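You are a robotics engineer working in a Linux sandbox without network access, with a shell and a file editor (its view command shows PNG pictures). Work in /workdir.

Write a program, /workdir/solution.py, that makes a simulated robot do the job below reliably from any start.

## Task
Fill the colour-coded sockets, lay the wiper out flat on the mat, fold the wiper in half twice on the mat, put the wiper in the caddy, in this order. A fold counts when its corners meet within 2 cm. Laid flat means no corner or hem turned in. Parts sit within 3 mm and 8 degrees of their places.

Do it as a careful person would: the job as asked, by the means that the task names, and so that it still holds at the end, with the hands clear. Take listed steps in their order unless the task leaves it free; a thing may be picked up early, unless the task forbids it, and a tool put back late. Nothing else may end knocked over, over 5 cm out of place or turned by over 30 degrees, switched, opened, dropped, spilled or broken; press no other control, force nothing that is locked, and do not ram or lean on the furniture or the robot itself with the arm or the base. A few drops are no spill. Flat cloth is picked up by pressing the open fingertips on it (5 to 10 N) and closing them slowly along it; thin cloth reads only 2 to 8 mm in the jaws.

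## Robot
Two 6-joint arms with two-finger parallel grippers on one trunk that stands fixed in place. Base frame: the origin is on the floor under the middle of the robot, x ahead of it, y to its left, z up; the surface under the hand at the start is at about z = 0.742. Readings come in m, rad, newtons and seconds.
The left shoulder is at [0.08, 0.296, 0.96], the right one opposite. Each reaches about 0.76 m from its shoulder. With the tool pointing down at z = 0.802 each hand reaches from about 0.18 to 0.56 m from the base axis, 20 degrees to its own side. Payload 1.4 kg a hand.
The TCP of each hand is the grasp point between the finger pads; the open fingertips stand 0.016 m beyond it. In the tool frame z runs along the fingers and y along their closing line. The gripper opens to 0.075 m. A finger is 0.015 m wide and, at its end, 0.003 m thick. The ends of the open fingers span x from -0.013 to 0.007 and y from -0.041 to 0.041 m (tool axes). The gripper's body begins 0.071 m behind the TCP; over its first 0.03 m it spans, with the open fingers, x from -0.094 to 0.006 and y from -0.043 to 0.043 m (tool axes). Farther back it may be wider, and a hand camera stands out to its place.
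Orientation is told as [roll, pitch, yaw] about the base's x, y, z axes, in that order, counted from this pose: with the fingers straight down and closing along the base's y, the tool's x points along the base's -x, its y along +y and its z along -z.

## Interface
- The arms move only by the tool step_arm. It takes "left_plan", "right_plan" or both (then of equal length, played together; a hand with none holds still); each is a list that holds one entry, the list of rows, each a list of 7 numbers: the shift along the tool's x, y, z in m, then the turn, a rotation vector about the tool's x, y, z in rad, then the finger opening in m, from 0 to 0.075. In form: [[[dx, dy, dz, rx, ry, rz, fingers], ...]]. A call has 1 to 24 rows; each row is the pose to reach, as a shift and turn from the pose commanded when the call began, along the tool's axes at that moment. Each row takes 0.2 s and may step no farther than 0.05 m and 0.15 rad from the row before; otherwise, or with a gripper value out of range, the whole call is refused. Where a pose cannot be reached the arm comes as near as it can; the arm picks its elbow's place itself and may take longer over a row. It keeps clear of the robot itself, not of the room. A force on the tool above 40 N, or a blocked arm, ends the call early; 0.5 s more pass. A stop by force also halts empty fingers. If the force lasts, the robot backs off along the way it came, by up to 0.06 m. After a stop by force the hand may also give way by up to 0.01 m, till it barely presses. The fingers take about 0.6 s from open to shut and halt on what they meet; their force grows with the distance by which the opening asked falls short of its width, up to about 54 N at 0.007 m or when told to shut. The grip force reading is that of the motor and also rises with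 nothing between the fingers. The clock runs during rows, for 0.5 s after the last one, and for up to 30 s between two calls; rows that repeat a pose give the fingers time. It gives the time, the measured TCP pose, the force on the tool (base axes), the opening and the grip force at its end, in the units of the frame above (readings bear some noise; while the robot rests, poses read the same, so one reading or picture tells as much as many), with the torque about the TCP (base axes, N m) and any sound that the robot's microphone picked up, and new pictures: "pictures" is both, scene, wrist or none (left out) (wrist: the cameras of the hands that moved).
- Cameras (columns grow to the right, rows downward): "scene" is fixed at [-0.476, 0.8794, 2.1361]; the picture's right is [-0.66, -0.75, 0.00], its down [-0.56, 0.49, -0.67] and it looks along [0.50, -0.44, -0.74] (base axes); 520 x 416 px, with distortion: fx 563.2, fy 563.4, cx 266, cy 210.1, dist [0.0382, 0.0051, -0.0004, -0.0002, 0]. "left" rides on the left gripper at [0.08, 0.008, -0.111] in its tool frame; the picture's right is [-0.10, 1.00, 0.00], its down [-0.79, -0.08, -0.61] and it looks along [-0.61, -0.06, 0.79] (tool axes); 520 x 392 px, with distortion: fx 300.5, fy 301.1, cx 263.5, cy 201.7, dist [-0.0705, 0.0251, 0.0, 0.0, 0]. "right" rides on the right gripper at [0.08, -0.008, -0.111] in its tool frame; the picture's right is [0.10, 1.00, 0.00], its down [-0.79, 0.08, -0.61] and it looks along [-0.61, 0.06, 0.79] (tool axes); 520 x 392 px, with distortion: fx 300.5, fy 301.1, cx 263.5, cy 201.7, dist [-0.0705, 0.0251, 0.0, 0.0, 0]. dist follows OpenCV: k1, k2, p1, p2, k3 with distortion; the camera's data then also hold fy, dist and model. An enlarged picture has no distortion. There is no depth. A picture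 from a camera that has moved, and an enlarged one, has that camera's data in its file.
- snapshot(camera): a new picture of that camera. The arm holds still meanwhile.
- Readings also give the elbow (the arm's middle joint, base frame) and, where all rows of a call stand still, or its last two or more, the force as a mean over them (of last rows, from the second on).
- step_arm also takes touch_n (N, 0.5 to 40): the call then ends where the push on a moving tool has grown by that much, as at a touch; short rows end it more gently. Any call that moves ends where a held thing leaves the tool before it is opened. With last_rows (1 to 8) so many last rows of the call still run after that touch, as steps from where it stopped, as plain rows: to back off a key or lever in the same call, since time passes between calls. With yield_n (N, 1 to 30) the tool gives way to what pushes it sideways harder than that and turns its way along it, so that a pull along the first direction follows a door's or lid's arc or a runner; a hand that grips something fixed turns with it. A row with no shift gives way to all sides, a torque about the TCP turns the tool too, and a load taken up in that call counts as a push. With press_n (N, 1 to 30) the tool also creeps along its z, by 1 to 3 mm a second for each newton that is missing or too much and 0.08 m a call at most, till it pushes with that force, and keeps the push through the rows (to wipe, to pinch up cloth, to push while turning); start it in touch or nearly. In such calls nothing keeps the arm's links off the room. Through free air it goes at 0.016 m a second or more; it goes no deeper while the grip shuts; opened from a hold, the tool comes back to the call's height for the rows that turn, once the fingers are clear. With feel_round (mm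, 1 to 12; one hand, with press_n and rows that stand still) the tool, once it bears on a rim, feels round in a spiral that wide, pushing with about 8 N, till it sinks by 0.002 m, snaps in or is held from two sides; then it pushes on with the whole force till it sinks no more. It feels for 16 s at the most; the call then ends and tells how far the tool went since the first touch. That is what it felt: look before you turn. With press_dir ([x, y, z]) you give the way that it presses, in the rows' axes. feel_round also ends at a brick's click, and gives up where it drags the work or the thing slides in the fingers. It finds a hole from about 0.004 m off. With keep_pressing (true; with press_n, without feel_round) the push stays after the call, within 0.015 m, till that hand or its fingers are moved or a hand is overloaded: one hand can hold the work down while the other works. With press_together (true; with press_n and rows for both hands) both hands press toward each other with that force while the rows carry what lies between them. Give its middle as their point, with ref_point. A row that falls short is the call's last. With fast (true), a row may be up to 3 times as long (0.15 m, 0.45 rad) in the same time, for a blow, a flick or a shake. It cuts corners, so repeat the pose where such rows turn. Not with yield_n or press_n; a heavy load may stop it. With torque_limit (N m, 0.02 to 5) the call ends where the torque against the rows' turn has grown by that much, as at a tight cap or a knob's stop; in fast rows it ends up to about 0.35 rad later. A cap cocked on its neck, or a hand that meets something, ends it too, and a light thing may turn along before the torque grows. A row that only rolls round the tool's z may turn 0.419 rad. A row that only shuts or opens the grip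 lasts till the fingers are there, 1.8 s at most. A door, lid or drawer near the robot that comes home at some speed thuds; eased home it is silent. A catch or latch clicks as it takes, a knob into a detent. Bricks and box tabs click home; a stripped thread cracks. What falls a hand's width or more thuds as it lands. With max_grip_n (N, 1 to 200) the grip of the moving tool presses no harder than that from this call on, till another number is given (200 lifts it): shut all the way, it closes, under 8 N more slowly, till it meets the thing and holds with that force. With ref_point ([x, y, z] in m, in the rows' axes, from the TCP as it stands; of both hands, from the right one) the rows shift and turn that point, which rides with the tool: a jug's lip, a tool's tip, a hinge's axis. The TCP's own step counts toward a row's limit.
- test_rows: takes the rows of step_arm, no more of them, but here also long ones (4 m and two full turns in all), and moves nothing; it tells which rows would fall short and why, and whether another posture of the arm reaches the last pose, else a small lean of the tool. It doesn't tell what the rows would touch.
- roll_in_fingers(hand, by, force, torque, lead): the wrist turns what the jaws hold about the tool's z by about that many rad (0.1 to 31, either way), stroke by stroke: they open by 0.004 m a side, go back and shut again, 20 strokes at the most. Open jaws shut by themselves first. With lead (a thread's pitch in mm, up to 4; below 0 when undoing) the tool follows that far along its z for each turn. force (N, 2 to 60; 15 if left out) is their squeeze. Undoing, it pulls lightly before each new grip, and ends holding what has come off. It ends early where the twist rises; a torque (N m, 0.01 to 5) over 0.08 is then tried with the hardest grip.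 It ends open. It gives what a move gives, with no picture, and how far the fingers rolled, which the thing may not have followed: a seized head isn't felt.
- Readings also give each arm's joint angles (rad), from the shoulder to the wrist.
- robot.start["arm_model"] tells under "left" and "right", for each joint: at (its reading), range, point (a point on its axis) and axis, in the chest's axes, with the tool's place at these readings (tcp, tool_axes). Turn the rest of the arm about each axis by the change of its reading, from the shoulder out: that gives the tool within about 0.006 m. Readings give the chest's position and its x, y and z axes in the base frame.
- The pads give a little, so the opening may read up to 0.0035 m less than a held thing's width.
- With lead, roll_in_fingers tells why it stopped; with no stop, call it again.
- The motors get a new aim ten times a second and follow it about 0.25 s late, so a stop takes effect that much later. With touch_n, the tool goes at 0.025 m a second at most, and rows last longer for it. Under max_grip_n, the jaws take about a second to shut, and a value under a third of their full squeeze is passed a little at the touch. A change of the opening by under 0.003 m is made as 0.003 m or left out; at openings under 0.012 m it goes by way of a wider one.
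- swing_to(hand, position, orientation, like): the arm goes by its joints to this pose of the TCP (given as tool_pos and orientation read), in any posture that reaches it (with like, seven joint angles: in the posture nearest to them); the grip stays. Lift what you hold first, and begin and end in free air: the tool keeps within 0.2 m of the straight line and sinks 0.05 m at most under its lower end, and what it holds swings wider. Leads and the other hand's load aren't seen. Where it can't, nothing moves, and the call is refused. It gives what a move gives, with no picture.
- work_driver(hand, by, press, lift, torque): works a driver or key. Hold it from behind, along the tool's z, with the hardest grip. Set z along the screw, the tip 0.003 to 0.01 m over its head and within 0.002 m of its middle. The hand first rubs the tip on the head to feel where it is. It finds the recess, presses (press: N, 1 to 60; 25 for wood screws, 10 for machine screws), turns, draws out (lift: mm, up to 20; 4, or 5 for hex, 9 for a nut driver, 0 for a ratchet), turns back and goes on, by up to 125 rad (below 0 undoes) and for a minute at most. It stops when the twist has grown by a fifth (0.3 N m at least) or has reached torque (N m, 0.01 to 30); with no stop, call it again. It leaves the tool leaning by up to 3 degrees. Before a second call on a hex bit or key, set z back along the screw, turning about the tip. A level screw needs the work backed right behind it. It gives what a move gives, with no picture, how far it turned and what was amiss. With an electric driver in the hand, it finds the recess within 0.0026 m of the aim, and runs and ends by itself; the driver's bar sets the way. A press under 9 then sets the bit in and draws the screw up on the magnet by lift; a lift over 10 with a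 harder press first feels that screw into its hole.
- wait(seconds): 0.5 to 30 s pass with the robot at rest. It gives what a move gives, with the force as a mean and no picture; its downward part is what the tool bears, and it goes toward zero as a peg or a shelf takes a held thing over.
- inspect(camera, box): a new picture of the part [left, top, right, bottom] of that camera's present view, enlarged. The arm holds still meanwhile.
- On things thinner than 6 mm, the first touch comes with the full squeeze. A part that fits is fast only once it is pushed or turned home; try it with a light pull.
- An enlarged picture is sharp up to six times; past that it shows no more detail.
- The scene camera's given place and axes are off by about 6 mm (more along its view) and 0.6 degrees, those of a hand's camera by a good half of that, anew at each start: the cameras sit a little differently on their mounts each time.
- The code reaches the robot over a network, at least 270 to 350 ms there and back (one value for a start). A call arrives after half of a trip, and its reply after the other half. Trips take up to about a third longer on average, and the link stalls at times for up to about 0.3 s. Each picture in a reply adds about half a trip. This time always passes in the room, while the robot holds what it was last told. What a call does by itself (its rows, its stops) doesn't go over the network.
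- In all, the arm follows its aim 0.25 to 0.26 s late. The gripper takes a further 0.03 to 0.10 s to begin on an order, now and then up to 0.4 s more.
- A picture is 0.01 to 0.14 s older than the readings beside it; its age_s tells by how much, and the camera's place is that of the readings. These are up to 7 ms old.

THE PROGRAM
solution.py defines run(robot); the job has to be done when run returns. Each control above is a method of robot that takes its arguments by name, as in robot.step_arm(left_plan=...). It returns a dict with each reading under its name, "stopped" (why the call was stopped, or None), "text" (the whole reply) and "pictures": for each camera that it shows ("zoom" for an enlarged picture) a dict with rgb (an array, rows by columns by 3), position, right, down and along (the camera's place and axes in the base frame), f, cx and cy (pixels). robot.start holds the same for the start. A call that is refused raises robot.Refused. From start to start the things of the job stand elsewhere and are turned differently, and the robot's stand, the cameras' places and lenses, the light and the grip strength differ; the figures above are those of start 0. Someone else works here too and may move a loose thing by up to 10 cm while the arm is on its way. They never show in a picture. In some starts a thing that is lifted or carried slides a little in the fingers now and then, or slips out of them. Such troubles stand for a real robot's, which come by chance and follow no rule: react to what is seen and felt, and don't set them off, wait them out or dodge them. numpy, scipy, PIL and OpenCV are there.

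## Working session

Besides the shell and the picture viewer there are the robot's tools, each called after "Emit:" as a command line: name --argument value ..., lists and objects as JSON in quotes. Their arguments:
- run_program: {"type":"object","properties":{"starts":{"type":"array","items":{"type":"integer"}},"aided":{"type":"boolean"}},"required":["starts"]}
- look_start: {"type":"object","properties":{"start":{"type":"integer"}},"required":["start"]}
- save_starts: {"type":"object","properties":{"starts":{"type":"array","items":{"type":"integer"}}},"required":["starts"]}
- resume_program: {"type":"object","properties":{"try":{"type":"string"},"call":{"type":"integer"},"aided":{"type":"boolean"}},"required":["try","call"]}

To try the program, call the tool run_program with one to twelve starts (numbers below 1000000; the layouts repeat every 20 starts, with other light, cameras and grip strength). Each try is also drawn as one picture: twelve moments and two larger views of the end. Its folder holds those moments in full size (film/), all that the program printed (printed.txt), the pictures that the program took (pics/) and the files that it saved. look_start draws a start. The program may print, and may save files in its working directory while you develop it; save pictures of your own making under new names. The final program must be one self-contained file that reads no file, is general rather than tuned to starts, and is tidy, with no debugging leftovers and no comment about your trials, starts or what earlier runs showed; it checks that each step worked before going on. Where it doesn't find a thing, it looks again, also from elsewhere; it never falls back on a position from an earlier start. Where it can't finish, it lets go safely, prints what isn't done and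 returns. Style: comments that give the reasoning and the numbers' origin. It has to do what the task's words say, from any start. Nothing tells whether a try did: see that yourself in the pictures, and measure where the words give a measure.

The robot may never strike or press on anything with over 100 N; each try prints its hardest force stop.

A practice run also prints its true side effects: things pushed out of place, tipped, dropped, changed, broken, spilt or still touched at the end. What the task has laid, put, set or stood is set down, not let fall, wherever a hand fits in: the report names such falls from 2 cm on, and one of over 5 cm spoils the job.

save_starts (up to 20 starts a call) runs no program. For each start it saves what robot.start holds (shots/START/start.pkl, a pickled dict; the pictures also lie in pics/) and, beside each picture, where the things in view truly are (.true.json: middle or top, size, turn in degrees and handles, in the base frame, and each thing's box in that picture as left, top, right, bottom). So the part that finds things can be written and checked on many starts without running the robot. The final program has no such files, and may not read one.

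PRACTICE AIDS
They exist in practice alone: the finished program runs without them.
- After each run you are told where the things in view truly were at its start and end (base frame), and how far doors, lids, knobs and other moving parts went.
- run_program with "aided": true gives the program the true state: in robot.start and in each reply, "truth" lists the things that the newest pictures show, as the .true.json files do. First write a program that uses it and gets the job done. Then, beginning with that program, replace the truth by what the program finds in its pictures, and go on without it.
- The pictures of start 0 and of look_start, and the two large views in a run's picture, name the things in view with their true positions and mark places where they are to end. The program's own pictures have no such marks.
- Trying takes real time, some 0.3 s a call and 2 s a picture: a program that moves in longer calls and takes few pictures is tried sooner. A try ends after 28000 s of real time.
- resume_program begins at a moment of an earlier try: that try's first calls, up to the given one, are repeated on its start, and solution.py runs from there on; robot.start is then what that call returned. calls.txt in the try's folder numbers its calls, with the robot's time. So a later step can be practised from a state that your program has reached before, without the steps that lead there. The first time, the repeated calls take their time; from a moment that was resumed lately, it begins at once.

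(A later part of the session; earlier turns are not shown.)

Emit:
run_program --starts '[78,64,68,40,54,27,38,42,53,24,28,35]' --aided true

```text
start 78: the program ran to its end; ended at 1135 s after 713 calls; force stops 0; side effects: none; picture: runs/185_start78/film.png
truly, at the start (base frame, m): oil dropper middle [0.517, 0.487, 0.782], turned 81.0 degrees; tip brush middle [0.409, 0.236, 0.776], turned 48.0 degrees; green gauge middle [0.445, 0.529, 0.773], turned 105.0 degrees; red gauge middle [0.455, 0.569, 0.773], turned 98.0 degrees; wax stick middle [0.373, 0.411, 0.771], turned -160.0 degrees; wiper middle [0.511, -0.372, 0.741], its own corners [[0.396, -0.195, 0.744], [0.309, -0.448, 0.739], [0.629, -0.556, 0.741], [0.714, -0.291, 0.741]], 99% lying open; mat top [0.57, -0.02, 0.742], turned -90.0 degrees; caddy top [0.638, 0.325, 0.744], turned -90.0 degrees
truly, at the end (base frame, m): oil dropper middle [0.478, 0.405, 0.786], turned 179.0 degrees; tip brush middle [0.479, 0.364, 0.78], turned 68.0 degrees; green gauge middle [0.478, 0.324, 0.776], turned 90.0 degrees; red gauge middle [0.478, 0.284, 0.776], turned 58.0 degrees; wax stick middle [0.478, 0.244, 0.774], turned -166.0 degrees; wiper middle [0.619, 0.281, 0.75], its own corners [[0.705, 0.227, 0.761], [0.699, 0.225, 0.745], [0.704, 0.221, 0.747], [0.703, 0.222, 0.767]], 24% lying open; mat top [0.57, -0.02, 0.742], turned -90.0 degrees; caddy top [0.638, 0.325, 0.744], turned -90.0 degrees; caddy middle [0.61, 0.325, 0.752], turned -90.0 degrees
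truly, parts that move: spares box lid flap turns from 90 (shut) to 0 (open) degrees: 0 at the start, 0 to 0 on the way, 0 at the end
trying again: the left hand has no hold on the wiper
trying again: the wiper's edge doesn't show
trying again: the wiper's edge doesn't show
FAILED end
F8 F2 F3 F4 [1.9,1.9] S9 S7 S7 [3.9,3.9] P26(2,2,2|-9,0,19|-15,-6,20) P25 h8 P14(1,2,2|1,-0,12|-2,-5,13) h5 P13 P13 
  before(b0 -1,-1,3 z12 m13) base:4.7(b-0 -1,-1,3 z12 m13) far:4.3(b-4 -2,-2,3 z13 m13) near:4.8(b0 -2,-1,4 z13 m14) touch:3.9(b-2 -2,-1,3 z13 m13) saw:4.2(b-3 -1,-1,3 z13 m13) 
  BAD:0.0(b-20 -1,0,4 z12 m13) cad0 P13(2,1,2|1,-0,12|-3,-2,12) P13 
  before(b25 -1,-1,4 z12 m13) base:4.2(b-11 -2,-1,4 z12 m13) far:3.7(b-1 -1,-1,5 z12 m13) near:8.8(b0 -1,-1,6 z12 m13) touch:2.1(b-12 -2,-1,8 z13 m14) saw!the wiper's edge doesn't show cad0 P14(2,2,2|1,-0,13|-8,-0,11) P14 
  before(b20 -2,0,8 z13 m14) base:0.0(b2 -1,0,8 z13 m14) far:1.8(b-16 -3,-1,8 z13 m14) near:2.9(b-2 -3,-1,9 z13 m15) touch:2.9(b-11 -2,-0,13 z13 m17) saw!the wiper's edge doesn't show cad0 P17(2,1,2|-0,-2,13|-13,-1,10) P17 
  before(b26 -2,-0,13 z13 m17) base:3.4(b-18 -2,1,16 z13 m19) far:3.3(b-28 -2,2,19 z13 m23) near:2.7(b-1 -2,1,19 z13 m22) touch:3.3(b-4 -2,1,19 z13 m23) saw!the left hand can't reach [ 0.602 -0.055  0.754] 
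  BAD:2.2(b-10 -1,2,18 z14 m21) cad0 
  {'F': 3} P55(-21,6,0|-33,2,13|-54,7,9) back25 t0.60 h49(b388 21,33,54 z13 m55)   held(b-1 -4,-3,0 z22 m23) h-7(b0 -4,-3,1 z22 m23) P23(4,5,2|3,4,22|-2,6,16)

start 64: the program ran to its end; ended at 726 s after 483 calls; force stops 0; side effects: none; picture: runs/185_start64/film.png
truly, at the start (base frame, m): oil dropper middle [0.351, 0.219, 0.782], turned -93.0 degrees; tip brush middle [0.422, 0.38, 0.776], turned -21.0 degrees; green gauge middle [0.35, 0.3, 0.773], turned 33.0 degrees; red gauge middle [0.314, 0.163, 0.773], turned -167.0 degrees; wax stick middle [0.316, 0.418, 0.771], turned 86.0 degrees; wiper middle [0.536, -0.504, 0.741], its own corners [[0.338, -0.429, 0.742], [0.418, -0.684, 0.742], [0.74, -0.583, 0.741], [0.652, -0.319, 0.743]], 99% lying open; mat top [0.52, -0.12, 0.742], turned -90.0 degrees; caddy top [0.588, 0.225, 0.744], turned -90.0 degrees; spares box lid flap middle [0.49, 0.805, 0.741], turned to 0.0 degrees (shut 90.0, open 0.0); caddy middle [0.56, 0.225, 0.752], turned -90.0 degrees
truly, at the end (base frame, m): oil dropper middle [0.428, 0.305, 0.786], turned -63.0 degrees; tip brush middle [0.428, 0.264, 0.78], turned -2.0 degrees; green gauge middle [0.428, 0.224, 0.776], turned 45.0 degrees; red gauge middle [0.429, 0.184, 0.776], turned -105.0 degrees; wax stick middle [0.428, 0.144, 0.774], turned 80.0 degrees; wiper middle [0.55, 0.168, 0.754], its own corners [[0.651, 0.125, 0.772], [0.62, 0.121, 0.758], [0.612, 0.113, 0.787], [0.607, 0.134, 0.789]], 24% lying open; mat top [0.52, -0.12, 0.742], turned -90.0 degrees; caddy top [0.588, 0.225, 0.744], turned -90.0 degrees; caddy middle [0.56, 0.225, 0.752], turned -90.0 degrees
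truly, parts that move: spares box lid flap turns from 90 (shut) to 0 (open) degrees: 0 at the start, 0 to 0 on the way, 0 at the end
FAILED end
F8 F2 F2 F2 F3 [1.9,1.9] S9 S8 [3.6,3.8] P24(2,2,2|-2,2,17|-10,-4,21) P22 h5 P12(1,2,2|6,1,10|2,-1,10) h2 P12 P13 
  before(b0 -2,-6,-2 z12 m13) base:2.1(b-7 -2,-5,2 z11 m12) near:3.2(b-2 -1,-4,9 z12 m13) touch:3.4(b-4 -2,-5,12 z12 m17) saw:3.2(b-1 -2,-5,13 z12 m18) far:1.9(b-4 -3,-5,23 z12 m28) 
  BAD:1.9(b-5 -3,-5,24 z12 m29) cad0 
  {'F': 3} P85(1,2,5|0,1,9|-74,35,-15) back25 t0.38 h-1(b332 -1,-0,74 z9 m85)   held(b-1 -5,-4,7 z41 m57) h-11(b1 -10,-3,4 z41 m58)   held(b-1 -8,9,5 z31 m48) h2(b-0 -6,13,5 z33 m52)   held(b0 -13,6,2 z27 m46) h2(b0 -8,13,3 z31 m48) P48(8,-8,29|-13,-13,31|-3,31,14)

start 68: the program ran to its end; ended at 718 s after 448 calls; force stops 0; side effects: none; picture: runs/185_start68/film.png
truly, at the start (base frame, m): oil dropper middle [0.349, 0.432, 0.782], turned 120.0 degrees; tip brush middle [0.327, 0.147, 0.776], turned -83.0 degrees; green gauge middle [0.431, 0.418, 0.773], turned 163.0 degrees; red gauge middle [0.324, 0.371, 0.773], turned 39.0 degrees; wax stick middle [0.345, 0.293, 0.771], turned -27.0 degrees; wiper middle [0.506, -0.387, 0.742], its own corners [[0.34, -0.255, 0.744], [0.339, -0.522, 0.742], [0.676, -0.524, 0.741], [0.674, -0.246, 0.743]], 99% lying open; mat top [0.52, -0.12, 0.742], turned -90.0 degrees; caddy top [0.588, 0.225, 0.744], turned -90.0 degrees; caddy middle [0.56, 0.225, 0.752], turned -90.0 degrees
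truly, at the end (base frame, m): oil dropper middle [0.427, 0.304, 0.786], turned 149.0 degrees; tip brush middle [0.428, 0.265, 0.78], turned -63.0 degrees; green gauge middle [0.427, 0.224, 0.776], turned 139.0 degrees; red gauge middle [0.428, 0.184, 0.776], turned 93.0 degrees; wax stick middle [0.428, 0.144, 0.774], turned -4.0 degrees; wiper middle [0.55, 0.184, 0.749], its own corners [[0.626, 0.125, 0.766], [0.616, 0.122, 0.76], [0.618, 0.123, 0.763], [0.612, 0.131, 0.779]], 26% lying open; mat top [0.52, -0.12, 0.742], turned -90.0 degrees; caddy top [0.588, 0.225, 0.744], turned -90.0 degrees; caddy middle [0.56, 0.225, 0.752], turned -90.0 degrees
truly, parts that move: spares box lid flap turns from 90 (shut) to 0 (open) degrees: 0 at the start, 0 to 0 on the way, 0 at the end
trying again: the wax stick has shifted too far in the fingers
FAILED end
F8 F3 [1.9,2.3] S8 S8 S8 [3.8,3.8] P26(2,3,2|-9,-3,19|-10,-12,20) P26 h4 P19(2,2,2|1,-2,13|-2,-11,15) h12 P17(2,2,2|1,-2,13|-3,-8,15) P17 
  before(b0 -2,-1,3 z15 m17) base:6.8(b-1 -2,0,3 z15 m17) touch:6.8(b-3 -2,-1,2 z15 m17) saw:3.8(b-3 -2,0,3 z15 m16) far:4.2(b-4 -2,0,5 z15 m17) near:4.9(b-0 -3,0,4 z15 m16) 
  BAD:1.5(b-4 -2,0,5 z15 m16) cad0 
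  {'F': 1} P31(-1,2,1|-8,-5,5|-26,11,-11) back25 t0.45 h23(b318 1,8,26 z5 m31)   held(b3 1,-1,3 z19 m22) h-1(b1 1,9,4 z19 m21) P21(-1,2,3|-8,-5,19|-4,10,6)

start 40: the program ran to its end; ended at 1043 s after 659 calls; force stops 0; side effects: none; picture: runs/185_start40/film.png
truly, at the start (base frame, m): oil dropper middle [0.234, 0.334, 0.782], turned 131.0 degrees; tip brush middle [0.233, 0.413, 0.776], turned 118.0 degrees; green gauge middle [0.215, 0.179, 0.773], turned -56.0 degrees; red gauge middle [0.249, 0.243, 0.773], turned -59.0 degrees; wax stick middle [0.323, 0.478, 0.771], turned -139.0 degrees; wiper middle [0.451, -0.362, 0.742], its own corners [[0.273, -0.248, 0.744], [0.298, -0.513, 0.742], [0.634, -0.481, 0.741], [0.603, -0.205, 0.743]], 99% lying open; mat top [0.42, -0.07, 0.742], turned -90.0 degrees; caddy top [0.488, 0.275, 0.744], turned -90.0 degrees; caddy middle [0.46, 0.275, 0.752], turned -90.0 degrees
truly, at the end (base frame, m): oil dropper middle [0.328, 0.355, 0.786], turned 160.0 degrees; tip brush middle [0.327, 0.315, 0.78], turned 138.0 degrees; green gauge middle [0.327, 0.275, 0.776], turned -70.0 degrees; red gauge middle [0.328, 0.234, 0.776], turned -29.0 degrees; wax stick middle [0.328, 0.195, 0.774], turned -147.0 degrees; wiper middle [0.475, 0.27, 0.749], its own corners [[0.558, 0.205, 0.754], [0.552, 0.216, 0.745], [0.551, 0.202, 0.745], [0.552, 0.191, 0.754]], 26% lying open; mat top [0.42, -0.07, 0.742], turned -90.0 degrees; caddy top [0.488, 0.275, 0.744], turned -90.0 degrees; caddy middle [0.46, 0.275, 0.752], turned -90.0 degrees
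truly, parts that move: spares box lid flap turns from 90 (shut) to 0 (open) degrees: 0 at the start, 0 to 0 on the way, 0 at the end
trying again: the left hand has no hold on the wiper
trying again: the wiper's edge doesn't show
trying again: the wiper's edge doesn't show
trying again: the wiper's edge doesn't show
F8 F3 [1.8,1.8] S7 S7 S7 [3.7,3.9] P18(1,3,2|5,-3,17|0,-7,17) P18 h7 P16(0,2,1|14,-2,7|10,-5,8) h2 P16 P17 
  before(b0 -1,-15,-9 z8 m17) base:3.9(b-17 -1,-14,-7 z9 m17) saw:3.5(b-3 -1,-14,-8 z9 m17) far:3.7(b-25 -2,-11,-4 z10 m15) near:3.7(b-5 -1,-11,-4 z10 m15) touch:4.1(b-2 -1,-11,-4 z10 m15) 
  BAD:0.0(b-30 -2,-12,-5 z10 m16) cad0 P15(2,3,1|11,-1,10|4,0,8) P14 
  before(b70 -1,-10,-3 z10 m14) base:4.1(b-4 -1,-11,-3 z10 m15) saw:3.5(b-1 -1,-11,-5 z10 m15) far:0.0(b-25 -1,-2,4 z11 m11) near:0.0(b-11 0,-1,5 z11 m11) touch:4.8(b-6 -1,6,13 z10 m15) cad0 P15(1,3,2|-6,2,10|-13,3,7) P15 
  before(b39 -1,6,13 z10 m15) base:3.7(b-2 -2,7,16 z12 m19) saw:4.6(b-5 -1,6,15 z12 m17) far:6.9(b-15 0,9,19 z12 m23) near:4.6(b-1 1,10,22 z12 m25) touch!the wiper's edge doesn't show cad0 P25(-1,3,1|-10,4,12|-23,8,5) 
  before(b0 1,10,23 z12 m25) base:5.1(b-8 1,9,24 z12 m26) saw:4.6(b-2 1,10,25 z12 m26) far:0.0(b-6 0,7,21 z12 m23) near:8.5(b-4 0,7,22 z12 m23) touch:5.3(b-10 0,7,21 z12 m23) 
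  BAD:4.6(b-14 0,7,23 z12 m25) cad0 
  {'F': 1} P30(-3,3,2|-10,4,13|-28,8,6) back25 t0.07 h24(b436 3,10,28 z13 m30)   held(b-0 -15,-22,-11 z17 m28) P27(14,-0,0|25,2,9|11,7,9)

start 54: the program ran to its end; ended at 1084 s after 675 calls; force stops 0; side effects: none; picture: runs/185_start54/film.png
truly, at the start (base frame, m): oil dropper middle [0.457, 0.541, 0.782], turned -83.0 degrees; tip brush middle [0.304, 0.335, 0.776], turned 121.0 degrees; green gauge middle [0.265, 0.554, 0.773], turned 172.0 degrees; red gauge middle [0.275, 0.235, 0.773], turned -110.0 degrees; wax stick middle [0.292, 0.285, 0.771], turned 85.0 degrees; wiper middle [0.488, -0.35, 0.742], its own corners [[0.297, -0.258, 0.742], [0.355, -0.518, 0.742], [0.685, -0.446, 0.741], [0.62, -0.176, 0.743]], 99% lying open; mat top [0.47, -0.02, 0.742], turned -90.0 degrees; caddy top [0.538, 0.325, 0.744], turned -90.0 degrees; caddy middle [0.51, 0.325, 0.752], turned -90.0 degrees
truly, at the end (base frame, m): oil dropper middle [0.378, 0.404, 0.786], turned -46.0 degrees; tip brush middle [0.377, 0.365, 0.78], turned 141.0 degrees; green gauge middle [0.378, 0.325, 0.776], turned 157.0 degrees; red gauge middle [0.377, 0.285, 0.776], turned -82.0 degrees; wax stick middle [0.379, 0.244, 0.774], turned -152.0 degrees; wiper middle [0.531, 0.285, 0.749], its own corners [[0.613, 0.23, 0.761], [0.607, 0.227, 0.745], [0.607, 0.222, 0.745], [0.605, 0.221, 0.761]], 26% lying open; mat top [0.47, -0.02, 0.742], turned -90.0 degrees; caddy top [0.538, 0.325, 0.744], turned -90.0 degrees; caddy middle [0.51, 0.325, 0.752], turned -90.0 degrees
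truly, parts that move: spares box lid flap turns from 90 (shut) to 0 (open) degrees: 0 at the start, 0 to 0 on the way, 0 at the end
trying again: the left hand has no hold on the wiper
trying again: the left hand has no hold on the wiper
FAILED end
F8 F2 F2 F4 [1.8,2.1] S8 S8 S8 [3.9,3.9] P22(1,4,2|-4,4,17|-11,-4,18) P21 h7 P13(1,4,2|6,4,10|4,-1,12) h3 P12 P13 
  before(b0 -1,-5,-2 z13 m13) base:5.7(b-17 -1,-6,1 z12 m13) far:3.6(b-14 -1,-6,1 z12 m13) near:3.9(b-4 -1,-5,2 z12 m13) touch:3.9(b-5 -1,-5,2 z12 m13) saw:3.6(b-1 -1,-5,-0 z12 m13) 
  BAD:0.0(b-17 -0,-5,1 z12 m13) cad0 P12(1,3,2|2,4,11|-3,1,12) P13 
  before(b47 -1,-2,4 z12 m13) base:3.9(b-14 -2,-3,3 z12 m13) far:3.9(b-6 -1,-1,4 z12 m13) near:0.0(b-7 -1,0,4 z12 m13) touch:4.2(b-4 0,0,5 z12 m13) saw:3.9(b-2 0,0,5 z12 m13) 
  BAD:0.0(b-9 0,0,5 z12 m13) cad0 P14(0,3,2|-1,4,11|-7,2,12) P14 
  before(b40 -1,1,7 z12 m14) base:3.3(b-16 -1,1,11 z11 m16) far:3.0(b-9 -1,1,16 z12 m20) near:6.0(b-1 -1,1,16 z12 m20) touch:3.3(b-1 -1,0,18 z11 m22) saw:3.6(b-2 -1,1,18 z12 m22) 
  BAD:1.8(b-17 -1,1,18 z11 m22) cad0 
  {'F': 8} P39(-3,4,1|-6,3,12|-36,13,10) back25 t0.22 h30(b377 3,6,36 z12 m39)   held(b-1 -7,-6,2 z16 m19) h10(b-1 -5,-5,5 z17 m20)   held(b0 -5,-6,8 z18 m21) h7(b0 -5,-6,3 z16 m19) P19(5,0,0|6,-2,16|-3,6,16)

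start 27: the program ran to its end; ended at 643 s after 426 calls; force stops 0; side effects: none; picture: runs/185_start27/film.png
truly, at the start (base frame, m): oil dropper middle [0.282, 0.323, 0.782], turned -111.0 degrees; tip brush middle [0.286, 0.163, 0.776], turned -98.0 degrees; green gauge middle [0.31, 0.366, 0.773], turned 90.0 degrees; red gauge middle [0.308, 0.251, 0.773], turned -119.0 degrees; wax stick middle [0.287, 0.109, 0.771], turned -105.0 degrees; wiper middle [0.437, -0.412, 0.742], its own corners [[0.281, -0.269, 0.744], [0.26, -0.535, 0.742], [0.597, -0.562, 0.741], [0.614, -0.284, 0.743]], 99% lying open; mat top [0.47, -0.12, 0.742], turned -90.0 degrees; caddy top [0.538, 0.225, 0.744], turned -90.0 degrees; caddy middle [0.51, 0.225, 0.752], turned -90.0 degrees
truly, at the end (base frame, m): oil dropper middle [0.378, 0.305, 0.786], turned -83.0 degrees; tip brush middle [0.378, 0.264, 0.78], turned -78.0 degrees; green gauge middle [0.378, 0.225, 0.776], turned 102.0 degrees; red gauge middle [0.377, 0.184, 0.776], turned -89.0 degrees; wax stick middle [0.378, 0.145, 0.774], turned -54.0 degrees; wiper middle [0.501, 0.19, 0.749], its own corners [[0.572, 0.122, 0.764], [0.56, 0.122, 0.756], [0.566, 0.122, 0.762], [0.557, 0.126, 0.781]], 26% lying open; mat top [0.47, -0.12, 0.742], turned -90.0 degrees; caddy top [0.538, 0.225, 0.744], turned -90.0 degrees; caddy middle [0.51, 0.225, 0.752], turned -90.0 degrees
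FAILED end
F8 F3 [1.9,1.9] S8 S8 [3.1,3.6] P18(-1,4,1|9,2,16|-3,0,18) P18 h6 P17(-1,4,1|15,3,8|10,-1,7) h-1 P18 P18 
  before(b0 -0,-16,-10 z8 m18) base:2.9(b-17 1,-14,-7 z9 m17) near:3.1(b-2 1,-14,-7 z9 m17) touch:4.3(b-13 1,-13,-6 z10 m17) saw:3.4(b-4 1,-13,-6 z10 m17) far:2.9(b-35 -0,-12,-0 z12 m17) 
  BAD:1.7(b-5 -1,-13,-4 z12 m18) cad0 
  {'F': 8} P31(-1,3,3|-4,-5,13|-19,13,-7) back25 t0.30 h20(b371 1,4,19 z13 m31)   held(b-1 1,-1,4 z25 m26) h7(b1 1,3,2 z25 m25) P25(-1,6,6|-3,-4,25|-2,12,8)

start 38: the program ran to its end; ended at 917 s after 545 calls; force stops 0; side effects: none; picture: runs/185_start38/film.png
truly, at the start (base frame, m): oil dropper middle [0.517, 0.487, 0.782], turned 81.0 degrees; tip brush middle [0.409, 0.236, 0.776], turned 48.0 degrees; green gauge middle [0.445, 0.529, 0.773], turned 105.0 degrees; red gauge middle [0.455, 0.569, 0.773], turned 98.0 degrees; wax stick middle [0.373, 0.411, 0.771], turned -160.0 degrees; wiper middle [0.511, -0.372, 0.741], its own corners [[0.396, -0.195, 0.744], [0.309, -0.448, 0.739], [0.629, -0.556, 0.741], [0.714, -0.291, 0.741]], 99% lying open; mat top [0.57, -0.02, 0.742], turned -90.0 degrees; caddy top [0.638, 0.325, 0.744], turned -90.0 degrees
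truly, at the end (base frame, m): oil dropper middle [0.478, 0.405, 0.786], turned 179.0 degrees; tip brush middle [0.479, 0.366, 0.78], turned 59.0 degrees; green gauge middle [0.478, 0.324, 0.776], turned 90.0 degrees; red gauge middle [0.478, 0.284, 0.776], turned 58.0 degrees; wax stick middle [0.478, 0.245, 0.774], turned -166.0 degrees; wiper middle [0.608, 0.318, 0.75], its own corners [[0.678, 0.249, 0.755], [0.68, 0.238, 0.745], [0.694, 0.272, 0.746], [0.682, 0.252, 0.749]], 25% lying open; mat top [0.57, -0.02, 0.742], turned -90.0 degrees; caddy top [0.638, 0.325, 0.744], turned -90.0 degrees; caddy middle [0.61, 0.325, 0.752], turned -90.0 degrees
truly, parts that move: spares box lid flap turns from 90 (shut) to 0 (open) degrees: 0 at the start, 0 to 0 on the way, 0 at the end
trying again: the wiper's edge doesn't show
trying again: the wiper lies neither flat nor evenly folded
FAILED end
F8 F2 F3 F5 [1.8,1.8] S8 S8 S7 [4.0,4.0] P27(1,3,2|-10,0,20|-18,-6,20) P26(1,2,2|-9,-1,19|-15,-7,20) h1 P13(0,3,2|2,1,11|-0,-4,12) h4 P11 P11 
  before(b0 -1,-2,1 z11 m11) base:4.0(b-2 -1,-2,1 z12 m12) touch:4.0(b-2 -0,-2,0 z12 m12) saw:3.2(b-7 -1,-1,3 z12 m12) far:3.6(b-8 -0,2,8 z12 m14) near:2.9(b-0 -0,3,9 z12 m14) cad0 ? P14(-0,3,1|-3,-2,12|-9,-2,11) 
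  before(b0 0,3,9 z12 m14) base:3.6(b-17 1,3,8 z12 m15) touch!the wiper's edge doesn't show saw!the wiper's edge doesn't show far:9.0(b-6 0,1,7 z12 m13) near:4.3(b0 0,1,7 z12 m13) 
  BAD:4.3(b-2 -1,3,8 z13 m14) cad0 
  {'F': 4, 'pin': 1} P55(-43,9,1|-48,5,11|-53,7,10) back25 t0.53 h50(b372 43,48,53 z11 m55) h39(b1 42,43,43 z12 m45) h23(b0 35,31,26 z11 m37) h8(b-0 34,14,11 z10 m37) P37(-35,10,1|-14,0,4|-11,-3,10)

start 42: the program ran to its end; ended at 557 s after 358 calls; force stops 0; side effects: none; picture: runs/185_start42/film.png
truly, at the start (base frame, m): oil dropper middle [0.315, 0.266, 0.782], turned 121.0 degrees; tip brush middle [0.323, 0.36, 0.776], turned 10.0 degrees; green gauge middle [0.486, 0.575, 0.773], turned -155.0 degrees; red gauge middle [0.439, 0.475, 0.773], turned -120.0 degrees; wax stick middle [0.318, 0.498, 0.771], turned -19.0 degrees; wiper middle [0.516, -0.319, 0.742], its own corners [[0.347, -0.192, 0.744], [0.351, -0.458, 0.742], [0.689, -0.453, 0.741], [0.68, -0.175, 0.743]], 100% lying open; mat top [0.52, -0.02, 0.742], turned -90.0 degrees; caddy top [0.588, 0.325, 0.744], turned -90.0 degrees; caddy middle [0.56, 0.325, 0.752], turned -90.0 degrees
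truly, at the end (base frame, m): oil dropper middle [0.428, 0.405, 0.786], turned 150.0 degrees; tip brush middle [0.428, 0.365, 0.78], turned 30.0 degrees; green gauge middle [0.428, 0.325, 0.776], turned -89.0 degrees; red gauge middle [0.428, 0.285, 0.776], turned -90.0 degrees; wax stick middle [0.427, 0.245, 0.774], turned -25.0 degrees; wiper middle [0.564, -0.043, 0.746], its own corners [[0.65, -0.104, 0.751], [0.644, -0.101, 0.743], [0.647, -0.102, 0.744], [0.648, -0.109, 0.753]], 26% lying open; mat top [0.52, -0.02, 0.742], turned -90.0 degrees; caddy top [0.588, 0.325, 0.744], turned -90.0 degrees; caddy middle [0.56, 0.325, 0.752], turned -90.0 degrees; leaflet middle [0.869, 0.06, 0.873], turned -90.0 degrees
truly, parts that move: spares box lid flap turns from 90 (shut) to 0 (open) degrees: 0 at the start, 0 to 0 on the way, 0 at the end; spares box lid turns from 90 (shut) to 0 (open) degrees: 0 at the start, 0 to 0 on the way, 0 at the end; spares box left lid wing turns from 90 (shut) to 0 (open) degrees: 0 at the start, 0 to 0 on the way, 0 at the end
trying again: a move was refused: 0.0751 is not a number from 0 to 0.075
trying again: a move was refused: 0.0751 is not a number from 0 to 0.075
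trying again: a move was refused: 0.0751 is not a number from 0 to 0.075
trying again: a move was refused: 0.0751 is not a number from 0 to 0.075
trying again: a move was refused: 0.0751 is not a number from 0 to 0.075
FAILED a move was refused: 0.0751 is not a number from 0 to 0.075
F8 F4 F4 [1.9,1.9] S7 S7 S6 [4.1,4.1] P18(-0,3,2|2,3,16|-3,1,18) P18 h5 P13(1,4,1|10,5,8|8,4,9) h2 P14 P13 
  before(b0 -0,-9,-7 z9 m13) base:3.7(b-16 -1,-8,-3 z10 m13) saw!the wiper's edge doesn't show cad0

start 53: the program ran to its end; ended at 946 s after 643 calls; force stops 0; side effects: none; picture: runs/185_start53/film.png
truly, at the start (base frame, m): oil dropper middle [0.348, 0.388, 0.782], turned -39.0 degrees; tip brush middle [0.267, 0.164, 0.776], turned 2.0 degrees; green gauge middle [0.259, 0.267, 0.773], turned -45.0 degrees; red gauge middle [0.194, 0.119, 0.773], turned 40.0 degrees; wax stick middle [0.236, 0.429, 0.771], turned -58.0 degrees; wiper middle [0.437, -0.477, 0.742], its own corners [[0.231, -0.427, 0.742], [0.342, -0.67, 0.742], [0.649, -0.529, 0.741], [0.529, -0.279, 0.743]], 99% lying open; mat top [0.42, -0.12, 0.742], turned -90.0 degrees; caddy top [0.488, 0.225, 0.744], turned -90.0 degrees; caddy middle [0.46, 0.225, 0.752], turned -90.0 degrees
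truly, at the end (base frame, m): oil dropper middle [0.328, 0.304, 0.786], turned -9.0 degrees; tip brush middle [0.328, 0.264, 0.78], turned -26.0 degrees; green gauge middle [0.327, 0.224, 0.776], turned -68.0 degrees; red gauge middle [0.328, 0.184, 0.776], turned 101.0 degrees; wax stick middle [0.328, 0.144, 0.774], turned -63.0 degrees; wiper middle [0.473, 0.18, 0.753], its own corners [[0.545, 0.123, 0.77], [0.549, 0.12, 0.768], [0.547, 0.122, 0.769], [0.53, 0.124, 0.778]], 25% lying open; mat top [0.42, -0.12, 0.742], turned -90.0 degrees; caddy top [0.488, 0.225, 0.744], turned -90.0 degrees; caddy middle [0.46, 0.225, 0.752], turned -90.0 degrees
truly, parts that move: spares box lid flap turns from 90 (shut) to 0 (open) degrees: 0 at the start, 0 to 0 on the way, 0 at the end
trying again: the red gauge is no longer where it was
trying again: the left hand has no hold on the wiper
trying again: the wiper's edge doesn't show
FAILED end
F8 F2 F2 F3 [2.0,2.0] S7 S7 S7 [3.4,4.1] P26(-1,4,2|-3,1,18|-24,4,9) P24 h8 P13(0,3,1|8,2,10|1,1,8) h2 P13 P13 
  before(b0 -1,-9,-1 z9 m13) base:3.4(b-16 -1,-8,2 z10 m13) far:8.4(b-19 -1,-8,2 z10 m13) near:3.6(b-4 -0,-8,2 z10 m13) touch:3.8(b-5 -1,-8,2 z10 m13) saw:4.1(b-1 -1,-8,2 z10 m13) 
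  BAD:0.0(b-15 -0,-7,3 z10 m12) cad0 P11(1,3,2|5,2,10|-5,2,6) P11 
  before(b49 -1,-5,5 z10 m11) base:2.0(b-27 0,-3,8 z11 m13) far:8.4(b-5 -1,-4,8 z12 m14) near:2.0(b5 0,-3,9 z12 m14) touch:2.1(b-18 -1,-3,14 z12 m19) saw!the wiper's edge doesn't show cad0 P19(1,4,2|3,2,12|-14,5,4) P20 
  before(b43 -0,-2,16 z12 m20) base:0.0(b-24 -0,-2,16 z11 m19) far:2.4(b-19 -1,-2,17 z12 m21) near:3.6(b0 3,4,21 z12 m21) touch:3.8(b-4 12,14,32 z12 m33) saw:4.8(b-2 13,14,32 z12 m33) 
  BAD:2.0(b-11 12,14,31 z12 m32) cad0 
  {'F': 3, 'd': 0.055} ? back25 t0.07 h18(b375 7,22,69 z-9 m71)   held(b3 1,2,3 z10 m21) h6(b-1 2,4,3 z10 m22) P22(-2,-2,1|-2,-19,10|-3,-4,2)

start 24: the program ran to its end; ended at 928 s after 576 calls; force stops 0; side effects: none; picture: runs/185_start24/film.png
truly, at the start (base frame, m): oil dropper middle [0.35, 0.219, 0.782], turned -93.0 degrees; tip brush middle [0.422, 0.38, 0.776], turned -21.0 degrees; green gauge middle [0.35, 0.3, 0.773], turned 33.0 degrees; red gauge middle [0.313, 0.163, 0.773], turned -167.0 degrees; wax stick middle [0.316, 0.419, 0.771], turned 86.0 degrees; wiper middle [0.536, -0.504, 0.741], its own corners [[0.338, -0.429, 0.742], [0.418, -0.684, 0.742], [0.74, -0.582, 0.741], [0.652, -0.319, 0.743]], 99% lying open; mat top [0.52, -0.12, 0.742], turned -90.0 degrees; caddy top [0.588, 0.225, 0.744], turned -90.0 degrees; caddy middle [0.56, 0.225, 0.752], turned -90.0 degrees
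truly, at the end (base frame, m): oil dropper middle [0.428, 0.304, 0.786], turned -64.0 degrees; tip brush middle [0.428, 0.264, 0.78], turned -3.0 degrees; green gauge middle [0.428, 0.226, 0.776], turned 20.0 degrees; red gauge middle [0.428, 0.184, 0.776], turned -163.0 degrees; wax stick middle [0.428, 0.144, 0.774], turned 32.0 degrees; wiper middle [0.554, 0.196, 0.748], its own corners [[0.627, 0.123, 0.75], [0.629, 0.131, 0.745], [0.631, 0.132, 0.747], [0.624, 0.122, 0.762]], 26% lying open; mat top [0.52, -0.12, 0.742], turned -90.0 degrees; caddy top [0.588, 0.225, 0.744], turned -90.0 degrees; caddy middle [0.56, 0.225, 0.752], turned -90.0 degrees
trying again: the wax stick slipped from the fingers
trying again: the wiper's edge doesn't show
FAILED end
F8 F2 F2 F3 [2.3,2.1] S8 S7 [3.9,6.2] P20(0,3,2|-8,4,16|-7,-3,18) P20 h3 P8(0,2,2|1,4,7|1,-0,8) h2 P9 P9 
  before(b0 -0,-1,-0 z9 m9) base:4.1(b-2 -1,-2,-1 z9 m9) near:2.8(b-0 -1,-2,-1 z9 m9) touch:3.2(b-13 -0,-1,2 z9 m9) saw:3.7(b-6 -0,-1,1 z8 m9) far:0.0(b-36 -1,-2,2 z9 m10) cad0 P10(1,2,2|2,3,9|-2,3,9) P10 
  before(b48 -1,-1,3 z9 m10) base:3.9(b-3 -1,-1,3 z8 m9) near:3.7(b0 0,-1,3 z9 m10) touch:3.7(b-1 0,-1,3 z9 m10) saw:3.5(b-3 -1,-1,4 z9 m10) far:1.6(b-28 -1,-0,7 z10 m11) 
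  BAD:2.3(b-9 -2,-0,9 z12 m12) cad0 
  {'F': 3, 'd': 0.055} P22(-0,2,2|-4,-1,13|-21,3,5) back25 t0.38 h20(b375 0,4,21 z13 m22)   held(b0 0,-10,-9 z18 m21) h4(b-1 1,-9,-8 z17 m20) P20(-1,2,2|9,-4,17|8,-1,5)

start 28: the program ran to its end; ended at 718 s after 436 calls; force stops 1, the hardest at 40 N; side effects: none; picture: runs/185_start28/film.png
truly, at the start (base frame, m): oil dropper middle [0.349, 0.432, 0.782], turned 120.0 degrees; tip brush middle [0.327, 0.147, 0.776], turned -83.0 degrees; green gauge middle [0.431, 0.418, 0.773], turned 163.0 degrees; red gauge middle [0.324, 0.371, 0.773], turned 39.0 degrees; wax stick middle [0.345, 0.293, 0.771], turned -27.0 degrees; wiper middle [0.506, -0.387, 0.742], its own corners [[0.34, -0.255, 0.744], [0.339, -0.522, 0.742], [0.676, -0.524, 0.741], [0.674, -0.246, 0.743]], 99% lying open; mat top [0.52, -0.12, 0.742], turned -90.0 degrees; caddy top [0.588, 0.225, 0.744], turned -90.0 degrees; spares box lid flap middle [0.49, 0.805, 0.741], turned to 0.0 degrees (shut 90.0, open 0.0); spares box right lid wing middle [0.369, 0.904, 0.741], turned to 0.0 degrees (shut 90.0, open 0.0); caddy middle [0.56, 0.225, 0.752], turned -90.0 degrees
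truly, at the end (base frame, m): oil dropper middle [0.428, 0.304, 0.786], turned 151.0 degrees; tip brush middle [0.428, 0.264, 0.78], turned -64.0 degrees; green gauge middle [0.428, 0.224, 0.776], turned -170.0 degrees; red gauge middle [0.428, 0.184, 0.776], turned 101.0 degrees; wax stick middle [0.428, 0.144, 0.774], turned -33.0 degrees; wiper middle [0.554, 0.195, 0.749], its own corners [[0.612, 0.126, 0.775], [0.626, 0.128, 0.745], [0.627, 0.127, 0.747], [0.612, 0.124, 0.775]], 26% lying open; mat top [0.52, -0.12, 0.742], turned -90.0 degrees; caddy top [0.588, 0.225, 0.744], turned -90.0 degrees; caddy middle [0.56, 0.225, 0.752], turned -90.0 degrees
truly, parts that move: spares box lid flap turns from 90 (shut) to 0 (open) degrees: 0 at the start, 0 to 0 on the way, 0 at the end; spares box right lid wing turns from 90 (shut) to 0 (open) degrees: 0 at the start, 0 to 0 on the way, 0 at the end
FAILED end
F8 F3 [1.9,1.9] S9 S8 [3.9,4.3] P28(2,2,2|-5,-3,18|-15,-13,19) P28 h0 P19(1,2,1|3,-2,13|-0,-11,15) h6 P19 P18 
  before(b0 -2,-3,0 z15 m18) base:4.0(b-2 -2,-3,0 z15 m18) touch!a move with the wiper was cut short: stopped in row 7 (left hand): the force on the tool passed its limit at 40 N (the readings are from after the stop); the commanded pose is now the measured one saw:3.7(b-2 -2,-3,1 z15 m18) far:4.0(b-7 -2,-3,3 z14 m16) near:3.7(b0 -3,-3,3 z14 m16) 
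  BAD:1.9(b-4 -2,-3,2 z14 m16) cad0 
  {'F': 3, 'x': 0.025, 'd': 0.035} P32(-1,2,1|-18,-6,13|-27,-8,15) back25 t0.38 h24(b324 1,18,27 z15 m32)   held(b-1 -1,-8,-7 z29 m32) h4(b0 -1,-6,-4 z30 m33) P33(1,1,2|7,-13,30|5,-13,30)

start 35: the program ran to its end; ended at 932 s after 595 calls; force stops 0; side effects: none; picture: runs/185_start35/film.png
truly, at the start (base frame, m): oil dropper middle [0.399, 0.428, 0.782], turned 24.0 degrees; tip brush middle [0.332, 0.428, 0.776], turned -46.0 degrees; green gauge middle [0.31, 0.304, 0.773], turned -88.0 degrees; red gauge middle [0.305, 0.19, 0.773], turned -80.0 degrees; wax stick middle [0.262, 0.303, 0.771], turned 6.0 degrees; wiper middle [0.42, -0.393, 0.742], its own corners [[0.221, -0.321, 0.742], [0.305, -0.575, 0.742], [0.626, -0.468, 0.741], [0.533, -0.206, 0.743]], 99% lying open; mat top [0.47, -0.07, 0.742], turned -90.0 degrees; caddy top [0.538, 0.275, 0.744], turned -90.0 degrees; caddy middle [0.51, 0.275, 0.752], turned -90.0 degrees
truly, at the end (base frame, m): oil dropper middle [0.378, 0.354, 0.786], turned 53.0 degrees; tip brush middle [0.378, 0.314, 0.78], turned -14.0 degrees; green gauge middle [0.378, 0.274, 0.776], turned -102.0 degrees; red gauge middle [0.378, 0.234, 0.776], turned -53.0 degrees; wax stick middle [0.377, 0.195, 0.774], turned 24.0 degrees; wiper middle [0.519, 0.243, 0.749], its own corners [[0.59, 0.173, 0.766], [0.591, 0.184, 0.745], [0.591, 0.172, 0.745], [0.589, 0.172, 0.764]], 26% lying open; mat top [0.47, -0.07, 0.742], turned -90.0 degrees; caddy top [0.538, 0.275, 0.744], turned -90.0 degrees; caddy middle [0.51, 0.275, 0.752], turned -90.0 degrees
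truly, parts that move: spares box lid flap turns from 90 (shut) to 0 (open) degrees: 0 at the start, 0 to 0 on the way, 0 at the end
trying again: the left hand has no hold on the wiper
trying again: the wiper's edge doesn't show
FAILED end
F8 F2 F3 [1.8,1.8] S7 S7 S7 [4.0,4.0] P31(-0,4,2|-5,3,19|-24,-1,19) P28(0,3,2|-2,2,18|-20,-3,19) h12 P16(1,3,1|5,2,15|-4,-1,15) h2 P16 P16 
  before(b0 -1,-5,4 z15 m16) base:4.0(b-19 -1,-5,4 z15 m16) saw!the wiper's edge doesn't show far:7.9(b-20 -1,-5,5 z15 m16) near:4.0(b-5 -0,-4,6 z15 m16) touch:4.0(b-6 -1,-4,6 z15 m16) 
  BAD:0.0(b-27 -1,-3,6 z15 m16) cad0 P16 P17(1,3,2|2,1,15|-7,2,15) 
  before(b67 -1,-2,7 z15 m17) base:4.7(b-2 -1,-3,7 z15 m17) saw:4.3(b-0 -1,-3,6 z15 m16) far:0.0(b-20 -1,2,10 z15 m18) near:0.0(b-5 0,3,12 z15 m19) touch:1.8(b-15 -1,2,12 z15 m19) cad0 P19(1,3,2|-2,1,15|-12,1,15) P20 
  before(b35 0,3,13 z15 m20) base:2.5(b-20 -1,2,15 z15 m21) saw!the wiper's edge doesn't show far:2.2(b-20 -1,2,17 z15 m23) near:7.9(b-1 -1,2,18 z16 m24) touch:3.6(b-1 -1,2,18 z16 m24) 
  BAD:2.9(b-18 -1,1,18 z15 m24) cad0 
  {'F': 3, 'x': 0.025, 'd': 0.035} P30(-2,2,1|-6,-0,15|-25,2,16) back25 t0.22 h20(b398 2,6,25 z16 m30)   held(b-1 -13,-12,-11 z22 m25) h3(b0 -12,-12,-11 z21 m24) P24(12,2,0|12,-0,19|11,0,21)
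```

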